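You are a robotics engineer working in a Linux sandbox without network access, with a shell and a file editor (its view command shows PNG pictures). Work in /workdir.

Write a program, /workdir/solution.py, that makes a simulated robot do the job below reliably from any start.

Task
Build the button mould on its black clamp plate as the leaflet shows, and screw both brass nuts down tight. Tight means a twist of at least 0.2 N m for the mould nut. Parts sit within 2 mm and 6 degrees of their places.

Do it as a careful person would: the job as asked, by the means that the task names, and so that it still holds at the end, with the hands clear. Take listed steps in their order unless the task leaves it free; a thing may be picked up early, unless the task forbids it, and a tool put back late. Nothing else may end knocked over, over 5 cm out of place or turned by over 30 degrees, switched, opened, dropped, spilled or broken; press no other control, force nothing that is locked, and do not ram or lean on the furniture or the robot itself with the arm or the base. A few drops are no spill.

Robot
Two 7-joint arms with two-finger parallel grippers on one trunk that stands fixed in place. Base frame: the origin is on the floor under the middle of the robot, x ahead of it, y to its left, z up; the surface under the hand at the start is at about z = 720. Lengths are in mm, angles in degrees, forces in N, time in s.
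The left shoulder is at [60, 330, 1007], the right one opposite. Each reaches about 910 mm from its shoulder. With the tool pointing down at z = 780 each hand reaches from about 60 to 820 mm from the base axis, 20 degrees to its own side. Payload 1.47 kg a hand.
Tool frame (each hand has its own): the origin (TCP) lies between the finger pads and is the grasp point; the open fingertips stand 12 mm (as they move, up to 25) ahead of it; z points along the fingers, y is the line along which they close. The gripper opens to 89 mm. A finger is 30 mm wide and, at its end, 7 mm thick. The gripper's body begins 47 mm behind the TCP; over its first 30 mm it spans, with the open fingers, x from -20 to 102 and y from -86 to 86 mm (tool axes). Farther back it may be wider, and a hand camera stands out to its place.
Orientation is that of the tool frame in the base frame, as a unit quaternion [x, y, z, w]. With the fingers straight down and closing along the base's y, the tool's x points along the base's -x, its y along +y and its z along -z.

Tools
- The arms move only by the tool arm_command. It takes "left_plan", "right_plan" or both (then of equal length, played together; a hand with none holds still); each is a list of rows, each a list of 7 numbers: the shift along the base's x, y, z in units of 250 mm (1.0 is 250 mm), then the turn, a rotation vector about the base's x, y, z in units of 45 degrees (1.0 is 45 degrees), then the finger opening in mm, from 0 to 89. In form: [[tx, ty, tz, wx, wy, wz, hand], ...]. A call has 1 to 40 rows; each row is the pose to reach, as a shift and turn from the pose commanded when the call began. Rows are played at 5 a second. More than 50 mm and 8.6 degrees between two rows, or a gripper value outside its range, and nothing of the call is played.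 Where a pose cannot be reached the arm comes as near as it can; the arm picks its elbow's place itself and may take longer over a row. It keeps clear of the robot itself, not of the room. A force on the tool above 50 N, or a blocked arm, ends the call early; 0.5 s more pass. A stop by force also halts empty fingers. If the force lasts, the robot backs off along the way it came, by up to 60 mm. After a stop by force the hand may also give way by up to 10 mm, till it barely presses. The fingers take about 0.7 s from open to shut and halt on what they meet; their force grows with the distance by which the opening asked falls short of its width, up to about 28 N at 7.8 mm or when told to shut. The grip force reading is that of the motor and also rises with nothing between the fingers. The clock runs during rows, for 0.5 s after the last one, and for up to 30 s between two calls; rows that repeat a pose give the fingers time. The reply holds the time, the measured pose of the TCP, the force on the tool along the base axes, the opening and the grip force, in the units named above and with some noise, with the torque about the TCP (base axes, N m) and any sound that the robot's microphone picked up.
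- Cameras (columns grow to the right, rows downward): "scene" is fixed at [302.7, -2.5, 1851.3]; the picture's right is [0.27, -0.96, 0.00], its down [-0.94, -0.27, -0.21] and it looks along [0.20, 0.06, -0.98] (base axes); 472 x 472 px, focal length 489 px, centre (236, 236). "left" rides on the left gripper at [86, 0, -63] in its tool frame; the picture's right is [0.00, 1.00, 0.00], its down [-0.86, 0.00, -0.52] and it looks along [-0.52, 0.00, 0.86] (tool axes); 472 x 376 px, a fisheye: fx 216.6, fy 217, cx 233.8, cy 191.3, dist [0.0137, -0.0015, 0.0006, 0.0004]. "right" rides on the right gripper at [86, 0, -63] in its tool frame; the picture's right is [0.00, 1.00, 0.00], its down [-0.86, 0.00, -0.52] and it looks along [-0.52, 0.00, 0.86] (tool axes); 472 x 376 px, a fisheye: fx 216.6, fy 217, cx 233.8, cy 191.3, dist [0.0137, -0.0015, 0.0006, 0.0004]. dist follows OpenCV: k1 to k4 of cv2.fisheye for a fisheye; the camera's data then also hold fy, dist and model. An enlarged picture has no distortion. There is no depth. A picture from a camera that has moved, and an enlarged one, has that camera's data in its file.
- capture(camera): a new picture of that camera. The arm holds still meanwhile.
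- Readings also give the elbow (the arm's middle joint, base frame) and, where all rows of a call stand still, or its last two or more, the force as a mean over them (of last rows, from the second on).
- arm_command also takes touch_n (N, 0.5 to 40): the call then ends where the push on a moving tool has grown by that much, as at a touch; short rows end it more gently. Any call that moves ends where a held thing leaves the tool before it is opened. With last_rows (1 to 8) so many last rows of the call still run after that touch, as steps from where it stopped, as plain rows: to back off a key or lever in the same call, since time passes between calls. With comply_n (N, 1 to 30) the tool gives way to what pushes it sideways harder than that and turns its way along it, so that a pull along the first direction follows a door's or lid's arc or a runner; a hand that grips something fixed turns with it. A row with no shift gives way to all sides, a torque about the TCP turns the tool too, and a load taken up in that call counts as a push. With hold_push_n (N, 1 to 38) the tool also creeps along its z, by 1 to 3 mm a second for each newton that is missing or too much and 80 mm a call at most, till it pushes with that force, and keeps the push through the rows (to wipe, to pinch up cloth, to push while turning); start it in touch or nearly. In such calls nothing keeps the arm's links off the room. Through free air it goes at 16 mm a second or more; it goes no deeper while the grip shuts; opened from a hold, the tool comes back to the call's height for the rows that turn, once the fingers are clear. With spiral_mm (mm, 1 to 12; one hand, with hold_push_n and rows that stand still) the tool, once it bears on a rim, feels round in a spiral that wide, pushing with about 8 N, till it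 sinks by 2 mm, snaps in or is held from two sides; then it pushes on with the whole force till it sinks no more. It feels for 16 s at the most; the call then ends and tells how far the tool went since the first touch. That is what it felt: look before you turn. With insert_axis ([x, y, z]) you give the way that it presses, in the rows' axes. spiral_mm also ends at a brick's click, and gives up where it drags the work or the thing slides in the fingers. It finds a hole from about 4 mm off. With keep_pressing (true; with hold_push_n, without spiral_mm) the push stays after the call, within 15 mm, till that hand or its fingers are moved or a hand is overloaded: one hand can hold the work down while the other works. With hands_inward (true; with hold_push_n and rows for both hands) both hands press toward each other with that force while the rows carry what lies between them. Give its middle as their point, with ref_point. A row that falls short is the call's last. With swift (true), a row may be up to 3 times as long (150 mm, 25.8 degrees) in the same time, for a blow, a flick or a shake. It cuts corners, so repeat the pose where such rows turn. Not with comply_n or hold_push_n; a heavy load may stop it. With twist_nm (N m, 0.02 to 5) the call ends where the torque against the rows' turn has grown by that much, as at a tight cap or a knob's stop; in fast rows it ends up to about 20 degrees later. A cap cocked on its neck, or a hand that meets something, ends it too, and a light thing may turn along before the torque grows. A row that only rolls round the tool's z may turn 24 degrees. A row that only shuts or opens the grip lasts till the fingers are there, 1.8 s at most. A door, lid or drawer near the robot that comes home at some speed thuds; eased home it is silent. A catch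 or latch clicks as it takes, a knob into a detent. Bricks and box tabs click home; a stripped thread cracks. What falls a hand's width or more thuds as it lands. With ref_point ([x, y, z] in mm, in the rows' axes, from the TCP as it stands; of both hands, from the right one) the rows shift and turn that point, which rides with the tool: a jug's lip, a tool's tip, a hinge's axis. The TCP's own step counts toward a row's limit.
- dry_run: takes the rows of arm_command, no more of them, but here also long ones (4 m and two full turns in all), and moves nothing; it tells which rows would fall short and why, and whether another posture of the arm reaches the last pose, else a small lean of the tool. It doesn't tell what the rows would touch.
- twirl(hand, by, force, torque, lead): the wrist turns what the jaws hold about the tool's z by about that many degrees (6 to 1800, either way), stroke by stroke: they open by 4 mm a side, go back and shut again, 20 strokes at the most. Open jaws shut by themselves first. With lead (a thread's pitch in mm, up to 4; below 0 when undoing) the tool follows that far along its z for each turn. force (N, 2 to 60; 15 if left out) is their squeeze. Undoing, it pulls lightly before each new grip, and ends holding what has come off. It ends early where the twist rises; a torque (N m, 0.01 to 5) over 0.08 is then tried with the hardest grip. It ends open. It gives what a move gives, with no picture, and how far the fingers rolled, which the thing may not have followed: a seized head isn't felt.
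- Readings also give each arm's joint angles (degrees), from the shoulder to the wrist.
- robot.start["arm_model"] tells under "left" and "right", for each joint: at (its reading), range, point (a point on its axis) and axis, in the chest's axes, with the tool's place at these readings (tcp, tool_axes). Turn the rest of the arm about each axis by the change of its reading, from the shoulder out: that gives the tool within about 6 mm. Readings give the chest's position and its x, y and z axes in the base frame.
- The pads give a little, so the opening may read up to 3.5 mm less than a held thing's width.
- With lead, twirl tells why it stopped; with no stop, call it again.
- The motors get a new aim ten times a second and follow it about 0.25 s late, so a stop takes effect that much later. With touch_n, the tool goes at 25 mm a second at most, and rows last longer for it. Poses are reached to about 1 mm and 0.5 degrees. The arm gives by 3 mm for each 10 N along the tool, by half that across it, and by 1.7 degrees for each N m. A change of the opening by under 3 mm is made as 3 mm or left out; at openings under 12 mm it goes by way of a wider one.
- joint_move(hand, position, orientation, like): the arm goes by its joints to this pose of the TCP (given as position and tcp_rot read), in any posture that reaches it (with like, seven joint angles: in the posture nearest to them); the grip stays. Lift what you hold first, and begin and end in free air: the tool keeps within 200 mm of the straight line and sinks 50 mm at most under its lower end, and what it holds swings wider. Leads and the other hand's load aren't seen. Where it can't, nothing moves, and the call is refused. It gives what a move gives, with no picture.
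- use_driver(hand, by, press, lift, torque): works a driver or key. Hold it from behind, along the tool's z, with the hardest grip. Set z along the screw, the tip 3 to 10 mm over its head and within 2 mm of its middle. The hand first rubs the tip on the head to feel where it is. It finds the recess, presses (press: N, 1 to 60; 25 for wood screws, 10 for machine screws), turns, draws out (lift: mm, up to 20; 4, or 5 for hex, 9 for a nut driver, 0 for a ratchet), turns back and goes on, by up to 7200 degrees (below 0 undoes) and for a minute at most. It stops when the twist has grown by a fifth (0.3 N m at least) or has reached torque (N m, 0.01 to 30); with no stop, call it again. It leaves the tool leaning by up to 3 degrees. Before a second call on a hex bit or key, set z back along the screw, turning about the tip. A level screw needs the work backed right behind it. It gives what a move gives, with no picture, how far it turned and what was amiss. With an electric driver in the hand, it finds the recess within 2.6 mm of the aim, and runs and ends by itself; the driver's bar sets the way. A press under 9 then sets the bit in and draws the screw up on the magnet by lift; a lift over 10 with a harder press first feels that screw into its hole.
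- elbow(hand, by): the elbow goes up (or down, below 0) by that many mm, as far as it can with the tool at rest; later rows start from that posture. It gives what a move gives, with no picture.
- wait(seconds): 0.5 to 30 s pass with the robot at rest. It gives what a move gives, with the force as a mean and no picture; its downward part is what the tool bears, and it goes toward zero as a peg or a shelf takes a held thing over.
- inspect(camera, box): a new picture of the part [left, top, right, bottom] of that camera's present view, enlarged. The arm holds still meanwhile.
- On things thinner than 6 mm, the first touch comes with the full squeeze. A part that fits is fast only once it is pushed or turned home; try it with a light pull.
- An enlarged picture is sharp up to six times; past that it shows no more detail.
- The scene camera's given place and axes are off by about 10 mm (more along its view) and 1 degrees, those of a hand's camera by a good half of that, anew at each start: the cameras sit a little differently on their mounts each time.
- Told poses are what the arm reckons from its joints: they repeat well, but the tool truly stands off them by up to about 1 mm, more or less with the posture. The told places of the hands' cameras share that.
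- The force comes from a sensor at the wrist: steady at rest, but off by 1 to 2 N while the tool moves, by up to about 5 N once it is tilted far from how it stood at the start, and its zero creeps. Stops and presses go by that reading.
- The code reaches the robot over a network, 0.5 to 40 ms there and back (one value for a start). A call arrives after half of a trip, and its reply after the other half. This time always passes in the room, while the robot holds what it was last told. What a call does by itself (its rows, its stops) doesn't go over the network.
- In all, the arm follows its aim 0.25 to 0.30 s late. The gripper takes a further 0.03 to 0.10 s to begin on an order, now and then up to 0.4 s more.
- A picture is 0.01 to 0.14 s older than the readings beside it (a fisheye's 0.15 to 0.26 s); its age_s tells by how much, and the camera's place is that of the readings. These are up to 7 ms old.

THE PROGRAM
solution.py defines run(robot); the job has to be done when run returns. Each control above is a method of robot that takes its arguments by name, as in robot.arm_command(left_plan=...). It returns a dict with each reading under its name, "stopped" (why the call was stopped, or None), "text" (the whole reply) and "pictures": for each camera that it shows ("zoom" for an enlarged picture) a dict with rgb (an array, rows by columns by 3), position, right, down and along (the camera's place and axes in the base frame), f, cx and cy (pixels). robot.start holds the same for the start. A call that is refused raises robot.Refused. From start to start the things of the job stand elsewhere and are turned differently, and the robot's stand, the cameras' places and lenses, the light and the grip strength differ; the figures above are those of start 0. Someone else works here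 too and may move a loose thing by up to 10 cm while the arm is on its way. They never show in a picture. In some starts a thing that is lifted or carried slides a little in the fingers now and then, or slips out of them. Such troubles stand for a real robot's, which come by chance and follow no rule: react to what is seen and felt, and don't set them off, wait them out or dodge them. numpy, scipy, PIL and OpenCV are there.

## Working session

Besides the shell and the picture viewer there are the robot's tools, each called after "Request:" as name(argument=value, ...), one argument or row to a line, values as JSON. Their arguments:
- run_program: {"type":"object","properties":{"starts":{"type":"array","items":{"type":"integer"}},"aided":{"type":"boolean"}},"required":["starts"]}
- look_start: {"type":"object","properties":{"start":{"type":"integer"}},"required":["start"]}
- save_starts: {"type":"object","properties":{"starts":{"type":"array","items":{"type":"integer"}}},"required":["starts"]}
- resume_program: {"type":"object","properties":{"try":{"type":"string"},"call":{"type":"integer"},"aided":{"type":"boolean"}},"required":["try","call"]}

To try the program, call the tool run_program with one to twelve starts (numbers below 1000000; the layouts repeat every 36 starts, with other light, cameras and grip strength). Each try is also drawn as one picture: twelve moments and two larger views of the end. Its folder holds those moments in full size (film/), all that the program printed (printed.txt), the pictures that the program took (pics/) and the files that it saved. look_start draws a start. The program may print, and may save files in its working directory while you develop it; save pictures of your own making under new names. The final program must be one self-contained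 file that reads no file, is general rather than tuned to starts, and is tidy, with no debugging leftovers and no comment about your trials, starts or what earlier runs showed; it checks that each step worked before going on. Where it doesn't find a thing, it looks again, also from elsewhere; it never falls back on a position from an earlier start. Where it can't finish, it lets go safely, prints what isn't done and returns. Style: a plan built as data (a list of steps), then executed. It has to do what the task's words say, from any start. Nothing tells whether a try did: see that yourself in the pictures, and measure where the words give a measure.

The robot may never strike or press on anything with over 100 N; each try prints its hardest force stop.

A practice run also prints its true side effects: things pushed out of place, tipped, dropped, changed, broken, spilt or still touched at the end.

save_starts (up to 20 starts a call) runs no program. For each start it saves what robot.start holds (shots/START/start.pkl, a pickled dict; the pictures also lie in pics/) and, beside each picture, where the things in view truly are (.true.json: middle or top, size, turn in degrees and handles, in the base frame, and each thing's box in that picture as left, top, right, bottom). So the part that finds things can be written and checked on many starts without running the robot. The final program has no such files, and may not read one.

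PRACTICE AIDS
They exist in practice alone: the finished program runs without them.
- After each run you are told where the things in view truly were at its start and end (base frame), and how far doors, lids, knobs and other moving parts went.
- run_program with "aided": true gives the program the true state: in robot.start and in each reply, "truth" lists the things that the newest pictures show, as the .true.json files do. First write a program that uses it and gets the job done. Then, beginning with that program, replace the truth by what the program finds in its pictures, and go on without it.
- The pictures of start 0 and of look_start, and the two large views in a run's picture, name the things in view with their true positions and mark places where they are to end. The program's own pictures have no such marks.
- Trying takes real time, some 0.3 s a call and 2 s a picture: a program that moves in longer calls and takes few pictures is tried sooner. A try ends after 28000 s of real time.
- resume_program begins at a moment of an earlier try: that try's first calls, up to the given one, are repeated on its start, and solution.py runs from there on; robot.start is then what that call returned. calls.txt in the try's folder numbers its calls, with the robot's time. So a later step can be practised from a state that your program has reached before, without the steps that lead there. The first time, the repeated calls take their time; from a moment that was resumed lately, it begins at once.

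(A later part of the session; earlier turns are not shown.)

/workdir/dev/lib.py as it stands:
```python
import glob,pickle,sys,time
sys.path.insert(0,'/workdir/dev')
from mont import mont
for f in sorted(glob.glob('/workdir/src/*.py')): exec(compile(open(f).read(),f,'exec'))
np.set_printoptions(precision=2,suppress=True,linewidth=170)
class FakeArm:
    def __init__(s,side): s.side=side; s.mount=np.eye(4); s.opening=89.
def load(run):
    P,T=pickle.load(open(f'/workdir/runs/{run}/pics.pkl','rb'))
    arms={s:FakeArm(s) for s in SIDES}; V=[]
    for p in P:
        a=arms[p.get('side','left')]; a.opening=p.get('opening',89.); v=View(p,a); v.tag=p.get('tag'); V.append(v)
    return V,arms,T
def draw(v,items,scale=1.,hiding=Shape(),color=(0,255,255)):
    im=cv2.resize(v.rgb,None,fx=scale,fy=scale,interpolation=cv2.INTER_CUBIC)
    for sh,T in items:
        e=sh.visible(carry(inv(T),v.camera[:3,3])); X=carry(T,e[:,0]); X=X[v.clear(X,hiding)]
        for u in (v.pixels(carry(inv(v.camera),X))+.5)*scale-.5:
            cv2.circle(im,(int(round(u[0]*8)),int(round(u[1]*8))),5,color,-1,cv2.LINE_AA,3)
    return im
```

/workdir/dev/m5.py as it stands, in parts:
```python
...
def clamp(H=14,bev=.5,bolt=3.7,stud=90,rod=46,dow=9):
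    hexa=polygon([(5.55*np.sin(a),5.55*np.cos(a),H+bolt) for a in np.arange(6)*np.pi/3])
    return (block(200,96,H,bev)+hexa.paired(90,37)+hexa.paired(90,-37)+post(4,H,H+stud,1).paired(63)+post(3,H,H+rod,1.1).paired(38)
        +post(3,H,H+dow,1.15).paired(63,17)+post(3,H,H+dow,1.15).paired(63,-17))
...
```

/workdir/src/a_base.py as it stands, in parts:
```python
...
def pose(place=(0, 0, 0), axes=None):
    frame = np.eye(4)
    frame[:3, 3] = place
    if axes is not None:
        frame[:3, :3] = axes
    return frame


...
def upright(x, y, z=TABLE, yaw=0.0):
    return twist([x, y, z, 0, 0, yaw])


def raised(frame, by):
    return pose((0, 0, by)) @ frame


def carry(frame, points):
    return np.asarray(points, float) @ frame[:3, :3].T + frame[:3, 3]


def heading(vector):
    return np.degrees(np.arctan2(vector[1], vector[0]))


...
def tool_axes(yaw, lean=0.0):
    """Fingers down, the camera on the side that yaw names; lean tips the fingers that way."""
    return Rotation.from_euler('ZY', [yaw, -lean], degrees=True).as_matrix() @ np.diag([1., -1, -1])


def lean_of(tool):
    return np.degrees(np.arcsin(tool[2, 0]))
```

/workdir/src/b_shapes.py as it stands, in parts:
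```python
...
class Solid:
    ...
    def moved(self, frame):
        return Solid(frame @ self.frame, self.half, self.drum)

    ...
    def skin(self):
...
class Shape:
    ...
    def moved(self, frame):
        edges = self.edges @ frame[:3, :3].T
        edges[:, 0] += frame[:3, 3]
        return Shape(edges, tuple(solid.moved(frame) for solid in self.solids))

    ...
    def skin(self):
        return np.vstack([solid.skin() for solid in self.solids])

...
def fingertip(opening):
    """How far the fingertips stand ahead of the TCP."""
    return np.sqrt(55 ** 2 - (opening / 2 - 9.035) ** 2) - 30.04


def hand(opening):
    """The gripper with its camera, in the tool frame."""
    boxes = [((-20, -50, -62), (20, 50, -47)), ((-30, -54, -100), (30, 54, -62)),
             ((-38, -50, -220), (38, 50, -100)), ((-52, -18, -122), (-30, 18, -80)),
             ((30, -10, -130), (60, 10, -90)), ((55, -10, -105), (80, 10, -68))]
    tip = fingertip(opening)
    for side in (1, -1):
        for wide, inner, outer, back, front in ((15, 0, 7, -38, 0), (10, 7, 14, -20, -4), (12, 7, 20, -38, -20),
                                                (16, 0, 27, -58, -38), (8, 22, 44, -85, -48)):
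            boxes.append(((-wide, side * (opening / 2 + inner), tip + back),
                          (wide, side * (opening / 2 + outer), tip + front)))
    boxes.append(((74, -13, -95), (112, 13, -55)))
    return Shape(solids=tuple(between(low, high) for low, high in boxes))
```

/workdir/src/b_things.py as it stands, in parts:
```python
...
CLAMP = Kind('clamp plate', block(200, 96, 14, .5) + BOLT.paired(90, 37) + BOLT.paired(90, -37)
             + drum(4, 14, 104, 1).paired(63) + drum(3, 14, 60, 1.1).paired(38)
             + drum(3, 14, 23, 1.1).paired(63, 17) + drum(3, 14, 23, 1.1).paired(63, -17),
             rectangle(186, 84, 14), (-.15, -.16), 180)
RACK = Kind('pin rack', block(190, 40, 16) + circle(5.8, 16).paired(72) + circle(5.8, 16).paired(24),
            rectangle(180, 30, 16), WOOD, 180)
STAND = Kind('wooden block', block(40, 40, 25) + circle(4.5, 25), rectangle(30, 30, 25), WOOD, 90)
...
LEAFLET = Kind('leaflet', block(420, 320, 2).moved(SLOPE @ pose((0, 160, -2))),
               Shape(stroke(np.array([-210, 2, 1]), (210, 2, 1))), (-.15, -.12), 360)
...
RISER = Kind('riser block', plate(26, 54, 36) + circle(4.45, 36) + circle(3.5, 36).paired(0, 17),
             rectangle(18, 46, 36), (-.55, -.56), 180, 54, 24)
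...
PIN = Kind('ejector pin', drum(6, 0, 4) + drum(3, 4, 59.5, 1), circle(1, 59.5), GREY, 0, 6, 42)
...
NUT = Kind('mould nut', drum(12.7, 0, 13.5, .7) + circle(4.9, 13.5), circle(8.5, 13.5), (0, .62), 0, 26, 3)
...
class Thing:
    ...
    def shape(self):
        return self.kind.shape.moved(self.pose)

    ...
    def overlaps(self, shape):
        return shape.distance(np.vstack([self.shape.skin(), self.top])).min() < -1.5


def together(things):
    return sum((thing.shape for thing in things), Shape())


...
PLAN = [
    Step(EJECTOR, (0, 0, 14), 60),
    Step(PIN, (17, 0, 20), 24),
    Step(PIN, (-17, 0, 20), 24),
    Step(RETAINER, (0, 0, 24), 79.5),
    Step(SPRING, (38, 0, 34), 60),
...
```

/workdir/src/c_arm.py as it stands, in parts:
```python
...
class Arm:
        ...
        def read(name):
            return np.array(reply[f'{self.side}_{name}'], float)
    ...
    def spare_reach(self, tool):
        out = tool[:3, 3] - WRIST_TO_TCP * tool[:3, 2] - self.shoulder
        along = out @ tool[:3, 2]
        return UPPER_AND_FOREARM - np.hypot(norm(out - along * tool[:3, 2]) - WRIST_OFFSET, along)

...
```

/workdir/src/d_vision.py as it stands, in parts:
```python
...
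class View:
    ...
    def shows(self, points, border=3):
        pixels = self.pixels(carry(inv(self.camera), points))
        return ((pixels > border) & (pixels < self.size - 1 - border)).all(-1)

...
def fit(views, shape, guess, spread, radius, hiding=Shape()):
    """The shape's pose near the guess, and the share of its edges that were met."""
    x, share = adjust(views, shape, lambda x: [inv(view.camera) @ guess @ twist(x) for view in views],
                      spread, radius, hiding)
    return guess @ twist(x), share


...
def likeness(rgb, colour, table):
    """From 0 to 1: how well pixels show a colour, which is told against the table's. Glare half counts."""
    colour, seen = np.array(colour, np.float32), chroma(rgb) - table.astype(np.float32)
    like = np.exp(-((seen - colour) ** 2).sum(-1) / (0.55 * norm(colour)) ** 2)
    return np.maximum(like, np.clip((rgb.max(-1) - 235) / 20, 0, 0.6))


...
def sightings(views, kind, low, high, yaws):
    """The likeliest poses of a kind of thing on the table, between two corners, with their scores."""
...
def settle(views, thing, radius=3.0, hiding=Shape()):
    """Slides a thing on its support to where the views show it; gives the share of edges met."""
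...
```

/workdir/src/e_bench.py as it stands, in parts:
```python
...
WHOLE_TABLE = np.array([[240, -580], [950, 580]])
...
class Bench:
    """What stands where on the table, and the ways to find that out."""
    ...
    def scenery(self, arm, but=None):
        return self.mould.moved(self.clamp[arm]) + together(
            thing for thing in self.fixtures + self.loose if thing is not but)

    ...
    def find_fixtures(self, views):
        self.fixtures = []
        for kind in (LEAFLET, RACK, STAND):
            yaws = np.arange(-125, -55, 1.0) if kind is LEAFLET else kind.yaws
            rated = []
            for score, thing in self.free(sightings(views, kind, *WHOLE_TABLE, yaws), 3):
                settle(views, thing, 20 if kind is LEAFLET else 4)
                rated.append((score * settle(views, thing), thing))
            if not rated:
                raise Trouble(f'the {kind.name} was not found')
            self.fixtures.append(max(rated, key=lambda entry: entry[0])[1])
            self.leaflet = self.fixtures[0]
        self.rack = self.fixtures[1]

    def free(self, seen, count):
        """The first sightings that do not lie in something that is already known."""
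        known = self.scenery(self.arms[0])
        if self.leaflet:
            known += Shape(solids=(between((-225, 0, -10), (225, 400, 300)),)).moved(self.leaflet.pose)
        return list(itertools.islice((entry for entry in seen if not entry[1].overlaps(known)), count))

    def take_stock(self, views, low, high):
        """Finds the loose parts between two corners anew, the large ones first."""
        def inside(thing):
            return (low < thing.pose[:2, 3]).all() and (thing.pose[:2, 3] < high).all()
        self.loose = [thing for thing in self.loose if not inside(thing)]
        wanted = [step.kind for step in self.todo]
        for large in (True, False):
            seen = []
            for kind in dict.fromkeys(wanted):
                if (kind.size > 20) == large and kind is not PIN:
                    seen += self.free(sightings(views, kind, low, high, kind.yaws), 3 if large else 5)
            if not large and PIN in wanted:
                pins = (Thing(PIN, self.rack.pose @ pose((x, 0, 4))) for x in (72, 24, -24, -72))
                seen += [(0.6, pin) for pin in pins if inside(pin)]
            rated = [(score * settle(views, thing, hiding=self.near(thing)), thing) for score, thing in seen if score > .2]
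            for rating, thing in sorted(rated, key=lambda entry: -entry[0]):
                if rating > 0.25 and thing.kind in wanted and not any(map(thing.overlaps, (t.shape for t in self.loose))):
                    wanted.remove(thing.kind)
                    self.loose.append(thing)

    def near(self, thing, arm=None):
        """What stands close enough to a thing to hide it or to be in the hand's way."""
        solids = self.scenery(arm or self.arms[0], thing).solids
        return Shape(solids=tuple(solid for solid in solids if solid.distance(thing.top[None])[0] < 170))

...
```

```bash
cd /workdir && python3 - <<'E'
s=open('src/d_vision.py').read()
s=s.replace("/ (0.55 * norm(colour)) ** 2)","/ max(0.55 * norm(colour), 0.12) ** 2)")
open('src/d_vision.py','w').write(s)
s=open('src/b_things.py').read()
s=s.replace("np.vstack([self.shape.skin(), self.top])","np.vstack([self.shape.skin(), (self.top + self.pose[:3, 3]) / 2])")
open('src/b_things.py','w').write(s)
s=open('src/b_shapes.py').read()
s=s.replace('''def hand(opening):
    """The gripper with its camera, in the tool frame."""''','''def hand(opening, closing_to=None):
    """The gripper with its camera, in the tool frame."""''').replace("tip = fingertip(opening)","tip = fingertip(closing_to or opening)")
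open('src/b_shapes.py','w').write(s)
s=open('src/e_bench.py').read()
old=s[s.index("            rated = []\n"):s.index("            if not rated:")]
s=s.replace(old,'''            rated = []
            for score, thing in self.free(sightings(views, kind, *WHOLE_TABLE, yaws), 3):
                radius = 15 if kind is LEAFLET else 4
                near = [view for view in views if view.shows(thing.shape.edges[:, 0]).any()]
                thing.pose, share = fit(near, kind.shape, thing.pose, [radius, 4, 0, 0, 0, 1], radius)
                rated.append((score * (1 + share), thing))
''')
old=s[s.index("            rated = [(score * settle"):s.index("    def near(")]
s=s.replace(old,'''            rated = [(score, settle(views, thing, hiding=self.near(thing)), thing) for score, thing in seen if score > .2]
            for score, share, thing in sorted(rated, key=lambda entry: -entry[0] * entry[1]):
                if share > 0.42 and score * share > 0.22 and thing.kind in wanted and self.free([(score, thing)], 1):
                    wanted.remove(thing.kind)
                    self.loose.append(thing)

''')
s=s.replace('''        return list(itertools.islice((entry for entry in seen if not entry[1].overlaps(known)), count))''','''        return list(itertools.islice((entry for entry in seen if not entry[1].overlaps(known)), count))''')
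s=s.replace('''        known = self.scenery(self.arms[0])
        if self.leaflet:''','''        known = self.mould.moved(self.clamp[self.arms[0]]) + together(
            thing for thing in self.fixtures + self.loose if thing is not but)
        if self.leaflet:''').replace("def free(self, seen, count):","def free(self, seen, count, but=None):")
s=s.replace('''        known = self.mould.moved(self.clamp[self.arms[0]]) + together(
            thing for thing in self.fixtures + self.loose if thing is not but)
''','''        known = self.scenery(self.arms[0], but)
''').replace("self.free([(score, thing)], 1):","self.free([(score, thing)], 1, thing.kind is PIN and self.rack):")
open('src/e_bench.py','w').write(s)
E
cat > src/f_planner.py <<'E'


# ----------------------------------------------------------------------------------- planner

PLAY = 9.0      # how much wider than a part the fingers stand before and after a grip


@dataclass(eq=False)
class Move:
    """A way for one hand to take a thing from its pose to a seat."""
    cost: float
    arm: Arm
    thing: Thing
    start: np.ndarray   # the thing's pose, turned to suit the hand as far as its shape allows
    seat: np.ndarray
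    hold: np.ndarray    # the tool's pose in the thing's frame


def holds(kind, leans):
    """Poses of the tool in a part's frame, each with its cost."""
    shifts = (0, 6) if not kind.symmetry else (0, -6, 6) if kind is RISER else (0, -6, 6, -12, 12, -20, 20)
    for lean, shift in itertools.product(leans, shifts):
        axes = tool_axes(0, lean)
        tips = np.array([shift, 0, kind.tips + 15 * axes[2, 0]])
        bite = kind.height - (kind.tips if kind.symmetry else tips[2] - shift * axes[2, 0] / axes[0, 0])
        if bite > 3.5:
            yield abs(lean) / 8 + (shift / 8) ** 2 + 20 / bite, pose(tips - fingertip(kind.width) * axes[:, 2], axes)


def strain(arm, tool, rise):
    """The cost of a pose for the arm, which also has to stand that much higher."""
    spare, roll = min(arm.spare_reach(tool), arm.spare_reach(raised(tool, rise))), abs(arm.roll(tool))
    if spare < 2 or roll > 160:
        return np.inf
    return (max(0, 35 - spare) / 8) ** 2 + (roll / 100) ** 4


def crowding(tool, gripper, cloud):
    """The cost of what stands close to the hand."""
    lowest = carry(tool, gripper.solids[6].skin())[:, 2].min()
    cloud = cloud[(cloud[:, 2] > lowest - 2) & (norm(cloud[:, :2] - tool[:2, 3], axis=1) < 190)]
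    distance = gripper.distance(carry(inv(tool), cloud))
    if lowest < TABLE + 1.7 or distance.min(initial=9) < 1.7:
        return np.inf
    return (7 - distance[cloud[:, 2] > lowest].min(initial=7)) ** 2 / 2


def easiest(arm, kind, places, hold, cloud, rise):
    """Of these poses of a part, and their like by its symmetry, the one that suits a hold best."""
    turns = [upright(0, 0, 0, yaw) for yaw in np.arange(0, 360, kind.symmetry or 15)]
    gripper = hand(kind.width + PLAY, kind.width)
    rated = [(strain(arm, place @ turn @ hold, rise), place @ turn) for place in places for turn in turns]
    best, choice = np.inf, None
    for cost, place in sorted(rated, key=lambda entry: entry[0]):
        if cost >= best:
            break
        cost += crowding(place @ hold, gripper, cloud)
        if cost < best:
            best, choice = cost, place
    return best, choice


def best_move(bench, things, seats, rise, leans=(0, 10, 20, 30)):
    """The easiest way to take one of these things to one of the seats that seats(arm) gives."""
    best = Move(np.inf, *[None] * 5)
    for arm, thing in itertools.product(bench.arms, things):
        cloud = bench.scenery(arm, thing).skin()
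        for cost, hold in sorted(holds(thing.kind, leans), key=lambda entry: entry[0]):
            if cost >= best.cost:
                break
            taking, start = easiest(arm, thing.kind, [thing.pose], hold, cloud, 45)
            if cost + taking < best.cost:
                giving, seat = easiest(arm, thing.kind, seats(arm), hold, cloud, rise)
                if cost + taking + giving < best.cost:
                    best = Move(cost + taking + giving, arm, thing, start, seat, hold)
    return best


def free_spots(bench, thing):
    """Poses on the table, in easy reach of both hands, that leave a thing most room."""
    spots = [upright(x, y, yaw=yaw) for x in range(340, 600, 15) for y in range(-180, 181, 15)
             for yaw in ((-60, -30, 0, 30, 60, 90) if thing.kind.symmetry else (0,))]
    kind = thing.kind
    outline = np.vstack([kind.shape.edges[::10, 0], [(0, side * (kind.width / 2 + 18), 0) for side in (-1, 0, 1)]])
    points = np.array([carry(spot, outline * (1, 1, 0) + (0, 0, 5)) for spot in spots])
    room = bench.scenery(bench.arms[0], thing).distance(points.reshape(-1, 3)).reshape(len(spots), -1).min(1)
    worth = np.minimum(room, 45) - np.array([gap(spot, upright(480, 0)) for spot in spots]) / 20
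    return [spots[i] for i in np.argsort(-worth)[:4] if room[i] > 4]
E
cat > dev/t2.py <<'E'
exec(open('/workdir/dev/lib.py').read())
import json
KINDS={k.name:k for k in [CLAMP,RACK,STAND,LEAFLET]+[s.kind for s in PLAN]}
class R: pass
def bench_for(n,lay):
    r=R(); r.start=pickle.load(open(f'/workdir/shots/{n}/start.pkl','rb')); b=Bench(r)
    th=[Thing(KINDS[k],p) for k,p in lay]; b.fixtures=th[:3]; b.leaflet,b.rack=th[:2]; b.loose=th[3:-1]; b.clamp={a:th[-1].pose for a in b.arms}; return b
if __name__=='__main__':
  for f in sorted(glob.glob('/workdir/dev/layout_*.pkl'))[int(sys.argv[1])::2]:
    n=int(f.split('start')[1][:-4]); b=bench_for(n,pickle.load(open(f,'rb'))); t0=time.time(); o=[]
    for st in PLAN:
        th=[t for t in b.loose if t.kind is st.kind]; tag=''
        if not th: o.append('MISSING'); continue
        for k in range(2):
            m=best_move(b,th,lambda a:[b.clamp[a]@pose(st.seat)],st.entry-st.seat[2]+10,(0,) if st.kind is NUT else (0,10,20,30))
            if m.cost<25 or k: break
            rs=[best_move(b,[t],lambda a,s=free_spots(b,t):s,30) for t in th]; r=min(rs,key=lambda m:m.cost); tag=f'RELAY({m.cost:.0f}->{r.cost:.0f})'
            if r.arm: r.thing.pose=r.seat
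        if m.arm is None: o.append(f'{st.kind.name} {tag} NONE'); b.loose.remove(th[0])
        else:
            o.append(f"{st.kind.name[:4]}{st.kind.name[-3:]} {tag}{m.arm.side[0]} c{m.cost:.0f} l{lean_of(m.hold):.0f} s{carry(m.hold,(0,0,fingertip(st.kind.width)))[0]:.0f} y{heading((m.seat@m.hold)[:,0]):.0f}"); b.loose.remove(m.thing)
        b.mould=b.mould+st.kind.shape.moved(pose(st.seat))
    print(n,b.clamp[b.arms[0]][:2,3].round(),round(time.time()-t0),' | '.join(o))
E
python3 dev/t1.py 0 > /tmp/a.txt & python3 dev/t1.py 1 >/tmp/b.txt; wait; grep -h "^00" /tmp/a.txt /tmp/b.txt | cut -c1-230; python3 dev/t2.py 0 > /tmp/a.txt & python3 dev/t2.py 1; wait; cat /tmp/a.txt
```

```text
13 [660.  51.] 5 ejecate r c6 l10 s-6 y90 | ejecpin l c4 l20 s0 y-0 | ejecpin l c4 l20 s0 y-0 | retaate l c3 l0 s0 y-90 | retuing l c2 l0 s0 y-90 | retuing r c2 l0 s0 y90 | riseock l c4 l10 s-6 y-90 | riseock l c13 l20 s0 y-90 | coreate l c2 l0 s0 y-90 | coreert l c2 l0 s0 y-60 | coreert r c4 l10 s0 y75 | guidlar r c7 l20 s0 y30 | guidlar l c7 l10 s0 y45 | caviate r c3 l10 s0 y90 | spruush l c3 l0 s0 y-30 | locaing r c5 l10 s6 y30 | moulnut l c2 l0 s0 y-30 | moulnut RELAY(inf->6)r c2 l0 s0 y30
2 [610.  -0.] 3 ejecate l c6 l10 s-6 y-90 | ejecpin l c3 l10 s0 y-0 | ejecpin l c3 l10 s0 y-60 | retaate l c3 l0 s0 y-90 | retuing r c2 l0 s0 y90 | retuing l c2 l0 s0 y-90 | riseock l c4 l10 s-6 y-90 | riseock l c4 l10 s-6 y-90 | coreate l c2 l0 s0 y-90 | coreert r c2 l0 s0 y60 | coreert r c4 l10 s0 y75 | guidlar r c7 l20 s0 y30 | guidlar l c7 l10 s0 y45 | caviate r c1 l0 s0 y90 | spruush r c3 l0 s0 y30 | locaing r c3 l0 s0 y30 | moulnut l c2 l0 s0 y-30 | moulnut r c2 l0 s0 y30
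4 [660. -50.] 2 ejecate l c7 l10 s-6 y-90 | MISSING | MISSING | retaate l c4 l10 s0 y-90 | retuing r c2 l0 s0 y90 | MISSING | riseock r c4 l10 s-6 y90 | riseock r c4 l10 s-6 y90 | coreate l c3 l10 s0 y-90 | coreert r c2 l0 s0 y45 | MISSING | guidlar r c7 l0 s6 y45 | guidlar r c2 l0 s0 y45 | caviate r c1 l0 s0 y90 | spruush r c3 l0 s0 y30 | locaing r c3 l0 s0 y30 | moulnut l c2 l0 s0 y-30 | moulnut r c2 l0 s0 y30
6 [710. -98.] 6 ejecate r c6 l10 s-6 y90 | ejecpin r c6 l30 s0 y15 | ejecpin r c13 l30 s0 y-0 | retaate r c3 l0 s0 y90 | retuing r c4 l10 s0 y90 | retuing r c10 l30 s6 y90 | riseock l c7 l30 s0 y-90 | riser block RELAY(inf->inf) NONE | coreate l c16 l30 s-12 y-90 | coreert r c4 l10 s0 y60 | coreert r c2 l0 s0 y75 | guidlar r c7 l20 s0 y30 | guidlar r c7 l10 s0 y45 | caviate r c3 l10 s0 y90 | spruush r c4 l0 s0 y15 | locaing r c4 l0 s0 y15 | moulnut r c18 l0 s6 y150 | moulnut r c12 l0 s0 y-0
8 [610. 100.] 4 ejecate r c6 l10 s-6 y90 | ejecpin l c2 l0 s0 y-45 | ejecpin l c3 l10 s0 y-60 | retaate l c3 l0 s0 y-90 | retuing l c2 l0 s0 y-90 | retuing r c2 l0 s0 y90 | riseock l c4 l10 s-6 y-90 | riseock l c4 l10 s-6 y-90 | coreate l c2 l0 s0 y-90 | coreert l c2 l0 s0 y-60 | coreert r c6 l20 s6 y90 | guidlar r c7 l20 s0 y30 | guidlar l c7 l10 s0 y45 | caviate r c3 l10 s0 y90 | spruush r c5 l10 s6 y45 | locaing r c5 l10 s6 y45 | moulnut l c2 l0 s0 y-30 | moulnut l c2 l0 s0 y-30
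0 [610.  51.] 3 ejecate l c6 l10 s-6 y-90 | ejecpin l c3 l10 s0 y-0 | ejecpin l c3 l10 s0 y-60 | retaate l c3 l0 s0 y-90 | retuing l c2 l0 s0 y-90 | retuing r c2 l0 s0 y90 | riseock l c4 l10 s-6 y-90 | riseock l c4 l10 s-6 y-90 | coreate l c2 l0 s0 y-90 | coreert r c2 l0 s0 y60 | coreert r c11 l30 s6 y75 | guidlar r c7 l20 s0 y30 | guidlar r c7 l10 s0 y45 | caviate r c1 l0 s0 y90 | spruush r c3 l0 s0 y30 | locaing r c3 l0 s0 y30 | moulnut l c2 l0 s0 y-30 | moulnut r c2 l0 s0 y30
1 [612. 100.] 5 ejecate r c6 l10 s-6 y90 | ejecpin l c2 l0 s0 y-45 | ejecpin l c3 l10 s0 y-60 | retaate l c3 l0 s0 y-90 | retuing l c2 l0 s0 y-90 | retuing l c8 l30 s6 y-90 | riseock l c5 l10 s-6 y-90 | riseock l c5 l10 s-6 y-90 | coreate l c2 l0 s0 y-90 | coreert l c2 l0 s0 y-60 | coreert l c3 l0 s6 y-60 | guidlar r c7 l20 s0 y30 | guidlar l c7 l10 s0 y45 | caviate l c1 l0 s0 y-90 | spruush r c5 l10 s6 y45 | locaing r c5 l10 s6 y45 | moulnut l c3 l0 s0 y-30 | moulnut r c2 l0 s0 y30
3 [610. -99.] 5 ejecate l c6 l10 s-6 y-90 | ejecpin r c3 l10 s0 y30 | ejecpin r c4 l20 s0 y-0 | retaate l c4 l10 s0 y-90 | retuing l c2 l0 s0 y-90 | retuing r c2 l0 s0 y90 | riseock l c4 l10 s-6 y-90 | riseock r c4 l10 s-6 y90 | coreate l c4 l10 s0 y-90 | coreert r c2 l0 s0 y60 | coreert r c4 l0 s0 y75 | guidlar r c7 l0 s6 y45 | guidlar r c7 l10 s0 y45 | caviate r c1 l0 s0 y90 | spruush r c3 l0 s0 y30 | locaing r c3 l0 s0 y30 | moulnut r c2 l0 s0 y30 | moulnut r c2 l0 s0 y30
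5 [610.   2.] 4 ejecate l c6 l10 s-6 y-90 | ejecpin l c3 l10 s0 y-0 | ejecpin l c3 l10 s0 y-60 | retaate l c3 l0 s0 y-90 | retuing r c2 l0 s0 y90 | retuing r c2 l0 s0 y90 | riseock l c4 l10 s-6 y-90 | riseock l c4 l10 s-6 y-90 | coreate l c3 l10 s0 y-90 | coreert r c2 l0 s0 y60 | coreert l c3 l0 s0 y-75 | guidlar r c7 l0 s6 y45 | guidlar r c7 l10 s0 y45 | caviate r c1 l0 s0 y90 | spruush l c3 l0 s0 y-30 | locaing r c6 l10 s0 y30 | moulnut l c2 l0 s0 y-30 | moulnut r c2 l0 s0 y30
7 [610.   1.] 3 ejecate l c6 l10 s-6 y-90 | ejecpin l c3 l10 s0 y-0 | ejecpin l c3 l10 s0 y-60 | retaate l c3 l0 s0 y-90 | retuing r c2 l0 s0 y90 | retuing l c2 l0 s0 y-90 | riseock l c4 l10 s-6 y-90 | riseock l c5 l10 s-6 y-90 | coreate r c2 l0 s0 y90 | coreert r c2 l0 s0 y60 | coreert l c2 l0 s0 y-75 | guidlar r c7 l0 s6 y45 | guidlar l c7 l10 s0 y45 | caviate r c2 l0 s0 y90 | spruush l c3 l0 s0 y-30 | locaing r c3 l0 s0 y30 | moulnut l c2 l0 s0 y-30 | moulnut r c3 l0 s0 y30Traceback (most recent call last):
  File "/workdir/dev/t1.py", line 16, in <module>
    print(run,len(b.loose),round(t1-t0,1),round(time.time()-t1,1),[(t.kind.name,untwist(t.pose)[[0,1,5]],round(t.s,2),round(t.q,2)) for t in b.fixtures])
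                                                                                                                            ^^^
AttributeError: 'Thing' object has no attribute 'q'
Traceback (most recent call last):
  File "/workdir/dev/t1.py", line 16, in <module>
    print(run,len(b.loose),round(t1-t0,1),round(time.time()-t1,1),[(t.kind.name,untwist(t.pose)[[0,1,5]],round(t.s,2),round(t.q,2)) for t in b.fixtures])
                                                                                                                            ^^^
AttributeError: 'Thing' object has no attribute 'q'
```

```bash
cd /workdir; wc -l src/*.py; cat src/a_base.py src/b_shapes.py src/b_things.py
```

```text
   78 src/a_base.py
  149 src/b_shapes.py
  109 src/b_things.py
  138 src/c_arm.py
  193 src/d_vision.py
  151 src/e_bench.py
   88 src/f_planner.py
  906 total
"""Builds the button mould on its clamp plate and screws both nuts down.

Every thing has a wire model that is fitted to the hand cameras' pictures. The plan (PLAN) is a
list of steps; for each one the program picks a hand and a grip that are in reach and clear of
the neighbours, fetches the part, measures it in the fingers, and feels it home.
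Lengths are in mm, angles in degrees, forces in N.
"""
import itertools
from dataclasses import dataclass, field

import cv2
import numpy as np
from scipy.optimize import least_squares
from scipy.spatial.transform import Rotation

TABLE = 720.0
SIDES = ('left', 'right')


class Trouble(Exception):
    """A step went wrong in a way that a new attempt may mend."""


# ---------------------------------------------------------------------------------- geometry

inv = np.linalg.inv
norm = np.linalg.norm


def pose(place=(0, 0, 0), axes=None):
    frame = np.eye(4)
    frame[:3, 3] = place
    if axes is not None:
        frame[:3, :3] = axes
    return frame


def twist(step):
    """The pose for a shift (first three) and a rotation vector (last three)."""
    return pose(step[:3], Rotation.from_rotvec(step[3:], degrees=True).as_matrix())


def untwist(frame):
    return np.r_[frame[:3, 3], Rotation.from_matrix(frame[:3, :3]).as_rotvec(degrees=True)]


def upright(x, y, z=TABLE, yaw=0.0):
    return twist([x, y, z, 0, 0, yaw])


def raised(frame, by):
    return pose((0, 0, by)) @ frame


def carry(frame, points):
    return np.asarray(points, float) @ frame[:3, :3].T + frame[:3, 3]


def heading(vector):
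    return np.degrees(np.arctan2(vector[1], vector[0]))


def wrap(angle, period=360.0):
    return (angle + period / 2) % period - period / 2


def gap(a, b):
    """Distance of two poses, seen from above."""
    return norm(a[:2, 3] - b[:2, 3])


def tool_axes(yaw, lean=0.0):
    """Fingers down, the camera on the side that yaw names; lean tips the fingers that way."""
    return Rotation.from_euler('ZY', [yaw, -lean], degrees=True).as_matrix() @ np.diag([1., -1, -1])


def lean_of(tool):
    return np.degrees(np.arcsin(tool[2, 0]))


# ------------------------------------------------------------------------------------ shapes

@dataclass
class Solid:
    """A box, or a drum round its z, given by its middle and its half sizes."""
    frame: np.ndarray
    half: np.ndarray
    drum: bool = False

    def moved(self, frame):
        return Solid(frame @ self.frame, self.half, self.drum)

    def hides(self, eye, points, margin):
        back = inv(self.frame)
        start, half = carry(back, points), self.half + margin
        way = carry(back, eye) - start
        way[np.abs(way) < 1e-9] = 1e-9
        ends = np.sort([(-half - start) / way, (half - start) / way], axis=0)
        if self.drum:
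            length = (way[:, :2] ** 2).sum(1)
            middle = -(start * way)[:, :2].sum(1) / length
            chord = middle ** 2 - ((start[:, :2] ** 2).sum(1) - half[0] ** 2) / length
            ends[:, :, 0] = ends[:, :, 1] = middle + np.sqrt(np.maximum(chord, 0)) * [[-1], [1]]
        return np.maximum(ends[0].max(1), 0) < np.minimum(ends[1].min(1), 1)

    def distance(self, points):
        local = np.abs(carry(inv(self.frame), points))
        if self.drum:
            local[:, 0], local[:, 1] = norm(local[:, :2], axis=1), 0
        out = local - self.half
        return norm(np.maximum(out, 0), axis=1) + np.minimum(out.max(1), 0)

    def skin(self):
        step = max(3.0, self.half.max() / 25)
        grid = np.stack(np.meshgrid(*(np.linspace(-1, 1, int(2 * h / step) + 2) for h in self.half)), -1)
        grid = grid[np.abs(grid).max(-1) > 0.999]
        if self.drum:
            flat = grid[:, :2]
            flat *= np.abs(flat).max(1, keepdims=True) / np.maximum(norm(flat, axis=1, keepdims=True), 1e-9)
        return carry(self.frame, grid * self.half)

    def sides(self, eye):
        """The two lines that bound a drum as this eye sees it."""
        seen, (radius, _, high) = carry(inv(self.frame), eye), self.half
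        if norm(seen[:2]) < 1.5 * radius:
            return np.zeros((0, 2, 3))
        angles = np.arctan2(seen[1], seen[0]) + np.array([1, -1]) * np.arccos(radius / norm(seen[:2]))
        return np.vstack([stroke(*carry(self.frame, [(x, y, -high), (x, y, high)]))
                          for x, y in radius * np.c_[np.cos(angles), np.sin(angles)]])


def stroke(start, end):
    """Points along a straight edge, each with the edge's direction."""
    way = np.subtract(end, start)
    count = int(np.clip(norm(way) / 1.5, 2, 60))
    points = start + (np.arange(count)[:, None] + 0.5) / count * way
    return np.stack([points, np.tile(way / norm(way), (count, 1))], 1)


def between(low, high):
    return Solid(pose(np.add(low, high) / 2), np.abs(np.subtract(high, low)) / 2)


@dataclass
class Shape:
    """Edges to look for and solids that are in the way. The origin is under the middle."""
    edges: np.ndarray = field(default_factory=lambda: np.zeros((0, 2, 3)))
    solids: tuple = ()

    def __add__(self, other):
        return Shape(np.vstack([self.edges, other.edges]), self.solids + other.solids)

    def moved(self, frame):
        edges = self.edges @ frame[:3, :3].T
        edges[:, 0] += frame[:3, 3]
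        return Shape(edges, tuple(solid.moved(frame) for solid in self.solids))

    def at(self, *places):
        return sum((self.moved(pose((*place, 0)[:3])) for place in places), Shape())

    def paired(self, x, y=0):
        return self.at((x, y), (-x, -y))

    def hides(self, eye, points, margin):
        hidden = np.zeros(len(points), bool)
        for solid in self.solids:
            hidden |= solid.hides(eye, points, margin)
        return hidden

    def distance(self, points):
        return np.min([solid.distance(points) for solid in self.solids], axis=0)

    def skin(self):
        return np.vstack([solid.skin() for solid in self.solids])

    def visible(self, eye):
        edges = np.vstack([self.edges, *(solid.sides(eye) for solid in self.solids if solid.drum)])
        return edges[~self.hides(eye, edges[:, 0], -0.25)]


def circle(radius, z):
    angles = np.linspace(0, 2 * np.pi, max(20, int(4 * radius)), endpoint=False)
    out = np.c_[np.cos(angles), np.sin(angles), 0 * angles]
    return Shape(np.stack([radius * out + (0, 0, z), np.cross((0, 0, 1), out)], 1))


def polygon(corners):
    corners = np.array(corners, float)
    return Shape(np.vstack([stroke(a, b) for a, b in zip(corners, np.roll(corners, 1, 0))]))


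def rectangle(length, width, z):
    return polygon([(a * length / 2, b * width / 2, z) for a, b in ((1, 1), (1, -1), (-1, -1), (-1, 1))])


def block(length, width, height, bevel=0.0):
    solid = between((-length / 2, -width / 2, 0), (length / 2, width / 2, height))
    return rectangle(length - 2 * bevel, width - 2 * bevel, height) + Shape(solids=(solid,))


def plate(length, width, height):
    return block(length, width, height) + rectangle(length, width, 0)


def drum(radius, low, high, chamfer=0.0):
    solid = Solid(pose((0, 0, (low + high) / 2)), np.array([radius, radius, (high - low) / 2]), True)
    return Shape(solids=(solid,)) + circle(radius - chamfer, high)


def fingertip(opening):
    """How far the fingertips stand ahead of the TCP."""
    return np.sqrt(55 ** 2 - (opening / 2 - 9.035) ** 2) - 30.04


def hand(opening, closing_to=None):
    """The gripper with its camera, in the tool frame."""
    boxes = [((-20, -50, -62), (20, 50, -47)), ((-30, -54, -100), (30, 54, -62)),
             ((-38, -50, -220), (38, 50, -100)), ((-52, -18, -122), (-30, 18, -80)),
             ((30, -10, -130), (60, 10, -90)), ((55, -10, -105), (80, 10, -68))]
    tip = fingertip(closing_to or opening)
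    for side in (1, -1):
        for wide, inner, outer, back, front in ((15, 0, 7, -38, 0), (10, 7, 14, -20, -4), (12, 7, 20, -38, -20),
                                                (16, 0, 27, -58, -38), (8, 22, 44, -85, -48)):
            boxes.append(((-wide, side * (opening / 2 + inner), tip + back),
                          (wide, side * (opening / 2 + outer), tip + front)))
    boxes.append(((74, -13, -95), (112, 13, -55)))
    return Shape(solids=tuple(between(low, high) for low, high in boxes))


# ------------------------------------------------------------------------------------ things

@dataclass(eq=False)
class Kind:
    name: str
    shape: Shape
    face: Shape             # a line on its top face
    colour: tuple           # of that face, against the table
    symmetry: float = 0     # the turn that leaves it as it was; 0 for a round thing
    width: float = 0        # between the fingers, along its y
    tips: float = 0         # height of the fingertips over its foot

    @property
    def height(self):
        return self.face.edges[0, 0, 2]

    @property
    def size(self):
        return norm(self.shape.edges[:, 0, :2], axis=1).max()

    @property
    def yaws(self):
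        return np.arange(0, max(self.symmetry, 1), 3.0)


GREY, BRASS, WOOD = (-.18, -.19), (-.04, .31), (-.09, -.03)
BOLT = polygon([(5.55 * np.sin(a), 5.55 * np.cos(a), 17.7) for a in np.arange(6) * np.pi / 3])
CLAMP = Kind('clamp plate', block(200, 96, 14, .5) + BOLT.paired(90, 37) + BOLT.paired(90, -37)
             + drum(4, 14, 104, 1).paired(63) + drum(3, 14, 60, 1.1).paired(38)
             + drum(3, 14, 23, 1.1).paired(63, 17) + drum(3, 14, 23, 1.1).paired(63, -17),
             rectangle(186, 84, 14), (-.15, -.16), 180)
RACK = Kind('pin rack', block(190, 40, 16) + circle(5.8, 16).paired(72) + circle(5.8, 16).paired(24),
            rectangle(180, 30, 16), WOOD, 180)
STAND = Kind('wooden block', block(40, 40, 25) + circle(4.5, 25), rectangle(30, 30, 25), WOOD, 90)
SLOPE = twist([0, 0, 1, 60, 0, 0])
LEAFLET = Kind('leaflet', block(420, 320, 2).moved(SLOPE @ pose((0, 160, -2))),
               Shape(stroke(np.array([-210, 2, 1]), (210, 2, 1))), (-.15, -.12), 360)

EJECTOR = Kind('ejector plate', plate(96, 50, 10) + circle(3.45, 10).paired(38) + circle(6.7, 10).paired(17),
               rectangle(88, 42, 10), (.62, -.07), 180, 50, 2.5)
RETAINER = Kind('retainer plate', plate(96, 50, 10) + circle(3.3, 10).paired(38) + circle(3.3, 10).paired(17),
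                rectangle(88, 42, 10), (-.63, .17), 180, 50, 2.5)
RISER = Kind('riser block', plate(26, 54, 36) + circle(4.45, 36) + circle(3.5, 36).paired(0, 17),
             rectangle(18, 46, 36), (-.55, -.56), 180, 54, 24)
CORE = Kind('core plate', plate(152, 54, 18) + circle(4.5, 18).paired(63) + circle(3.5, 18).paired(38)
            + circle(12.5, 18).paired(17) + circle(5.4, 18).paired(49, 16), rectangle(144, 46, 18), GREY, 180, 54, 5)
CAVITY = Kind('cavity plate', plate(152, 54, 22) + circle(4.4, 22).paired(63) + circle(5.3, 22).paired(49, 16)
              + circle(4.1, 22), rectangle(144, 46, 22), BRASS, 180, 54, 6)
PIN = Kind('ejector pin', drum(6, 0, 4) + drum(3, 4, 59.5, 1), circle(1, 59.5), GREY, 0, 6, 42)
SPRING = Kind('return spring', drum(7, 0, 16) + circle(7, 0) + circle(3.6, 16), circle(5.3, 16), (-.04, .62), 0, 14, 5)
INSERT = Kind('core insert', drum(12, 0, 8) + circle(12, 0) + drum(9, 8, 20, 1) + circle(3.9, 20),
              circle(6, 20), (.28, .26), 0, 18, 10.5)
PILLAR = Kind('guide pillar', drum(5, 0, 36, 1), circle(2, 36), GREY, 0, 10, 22)
SPRUE = Kind('sprue bush', drum(3.9, 0, 24) + drum(11, 24, 34, 1) + circle(11, 24) + circle(4.5, 34),
             circle(7.5, 34), GREY, 0, 22, 26)
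RING = Kind('locating ring', drum(24, 0, 10, .7) + circle(24, 0) + circle(12.1, 10), circle(18, 10), GREY, 0, 48, 2.5)
NUT = Kind('mould nut', drum(12.7, 0, 13.5, .7) + circle(4.9, 13.5), circle(8.5, 13.5), (0, .62), 0, 26, 3)


@dataclass(eq=False)
class Thing:
    kind: Kind
    pose: np.ndarray

    @property
    def shape(self):
        return self.kind.shape.moved(self.pose)

    @property
    def top(self):
        return carry(self.pose, (0, 0, self.kind.height))

    def overlaps(self, shape):
        return shape.distance(np.vstack([self.shape.skin(), (self.top + self.pose[:3, 3]) / 2])).min() < -1.5


def together(things):
    return sum((thing.shape for thing in things), Shape())


@dataclass(eq=False)
class Step:
    kind: Kind
    seat: tuple     # where its foot belongs, in the clamp plate's frame
    entry: float    # the height at which its foot first meets the mould


PLAN = [
    Step(EJECTOR, (0, 0, 14), 60),
    Step(PIN, (17, 0, 20), 24),
    Step(PIN, (-17, 0, 20), 24),
    Step(RETAINER, (0, 0, 24), 79.5),
    Step(SPRING, (38, 0, 34), 60),
    Step(SPRING, (-38, 0, 34), 60),
    Step(RISER, (63, 0, 14), 104),
    Step(RISER, (-63, 0, 14), 104),
    Step(CORE, (0, 0, 50), 104),
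    Step(INSERT, (17, 0, 60), 79.5),
    Step(INSERT, (-17, 0, 60), 79.5),
    Step(PILLAR, (49, 16, 54), 68),
    Step(PILLAR, (-49, -16, 54), 68),
    Step(CAVITY, (0, 0, 68), 104),
    Step(SPRUE, (0, 0, 66), 90),
    Step(RING, (0, 0, 90), 100),
    Step(NUT, (63, 0, 90), 104),
    Step(NUT, (-63, 0, 90), 104),
]
```

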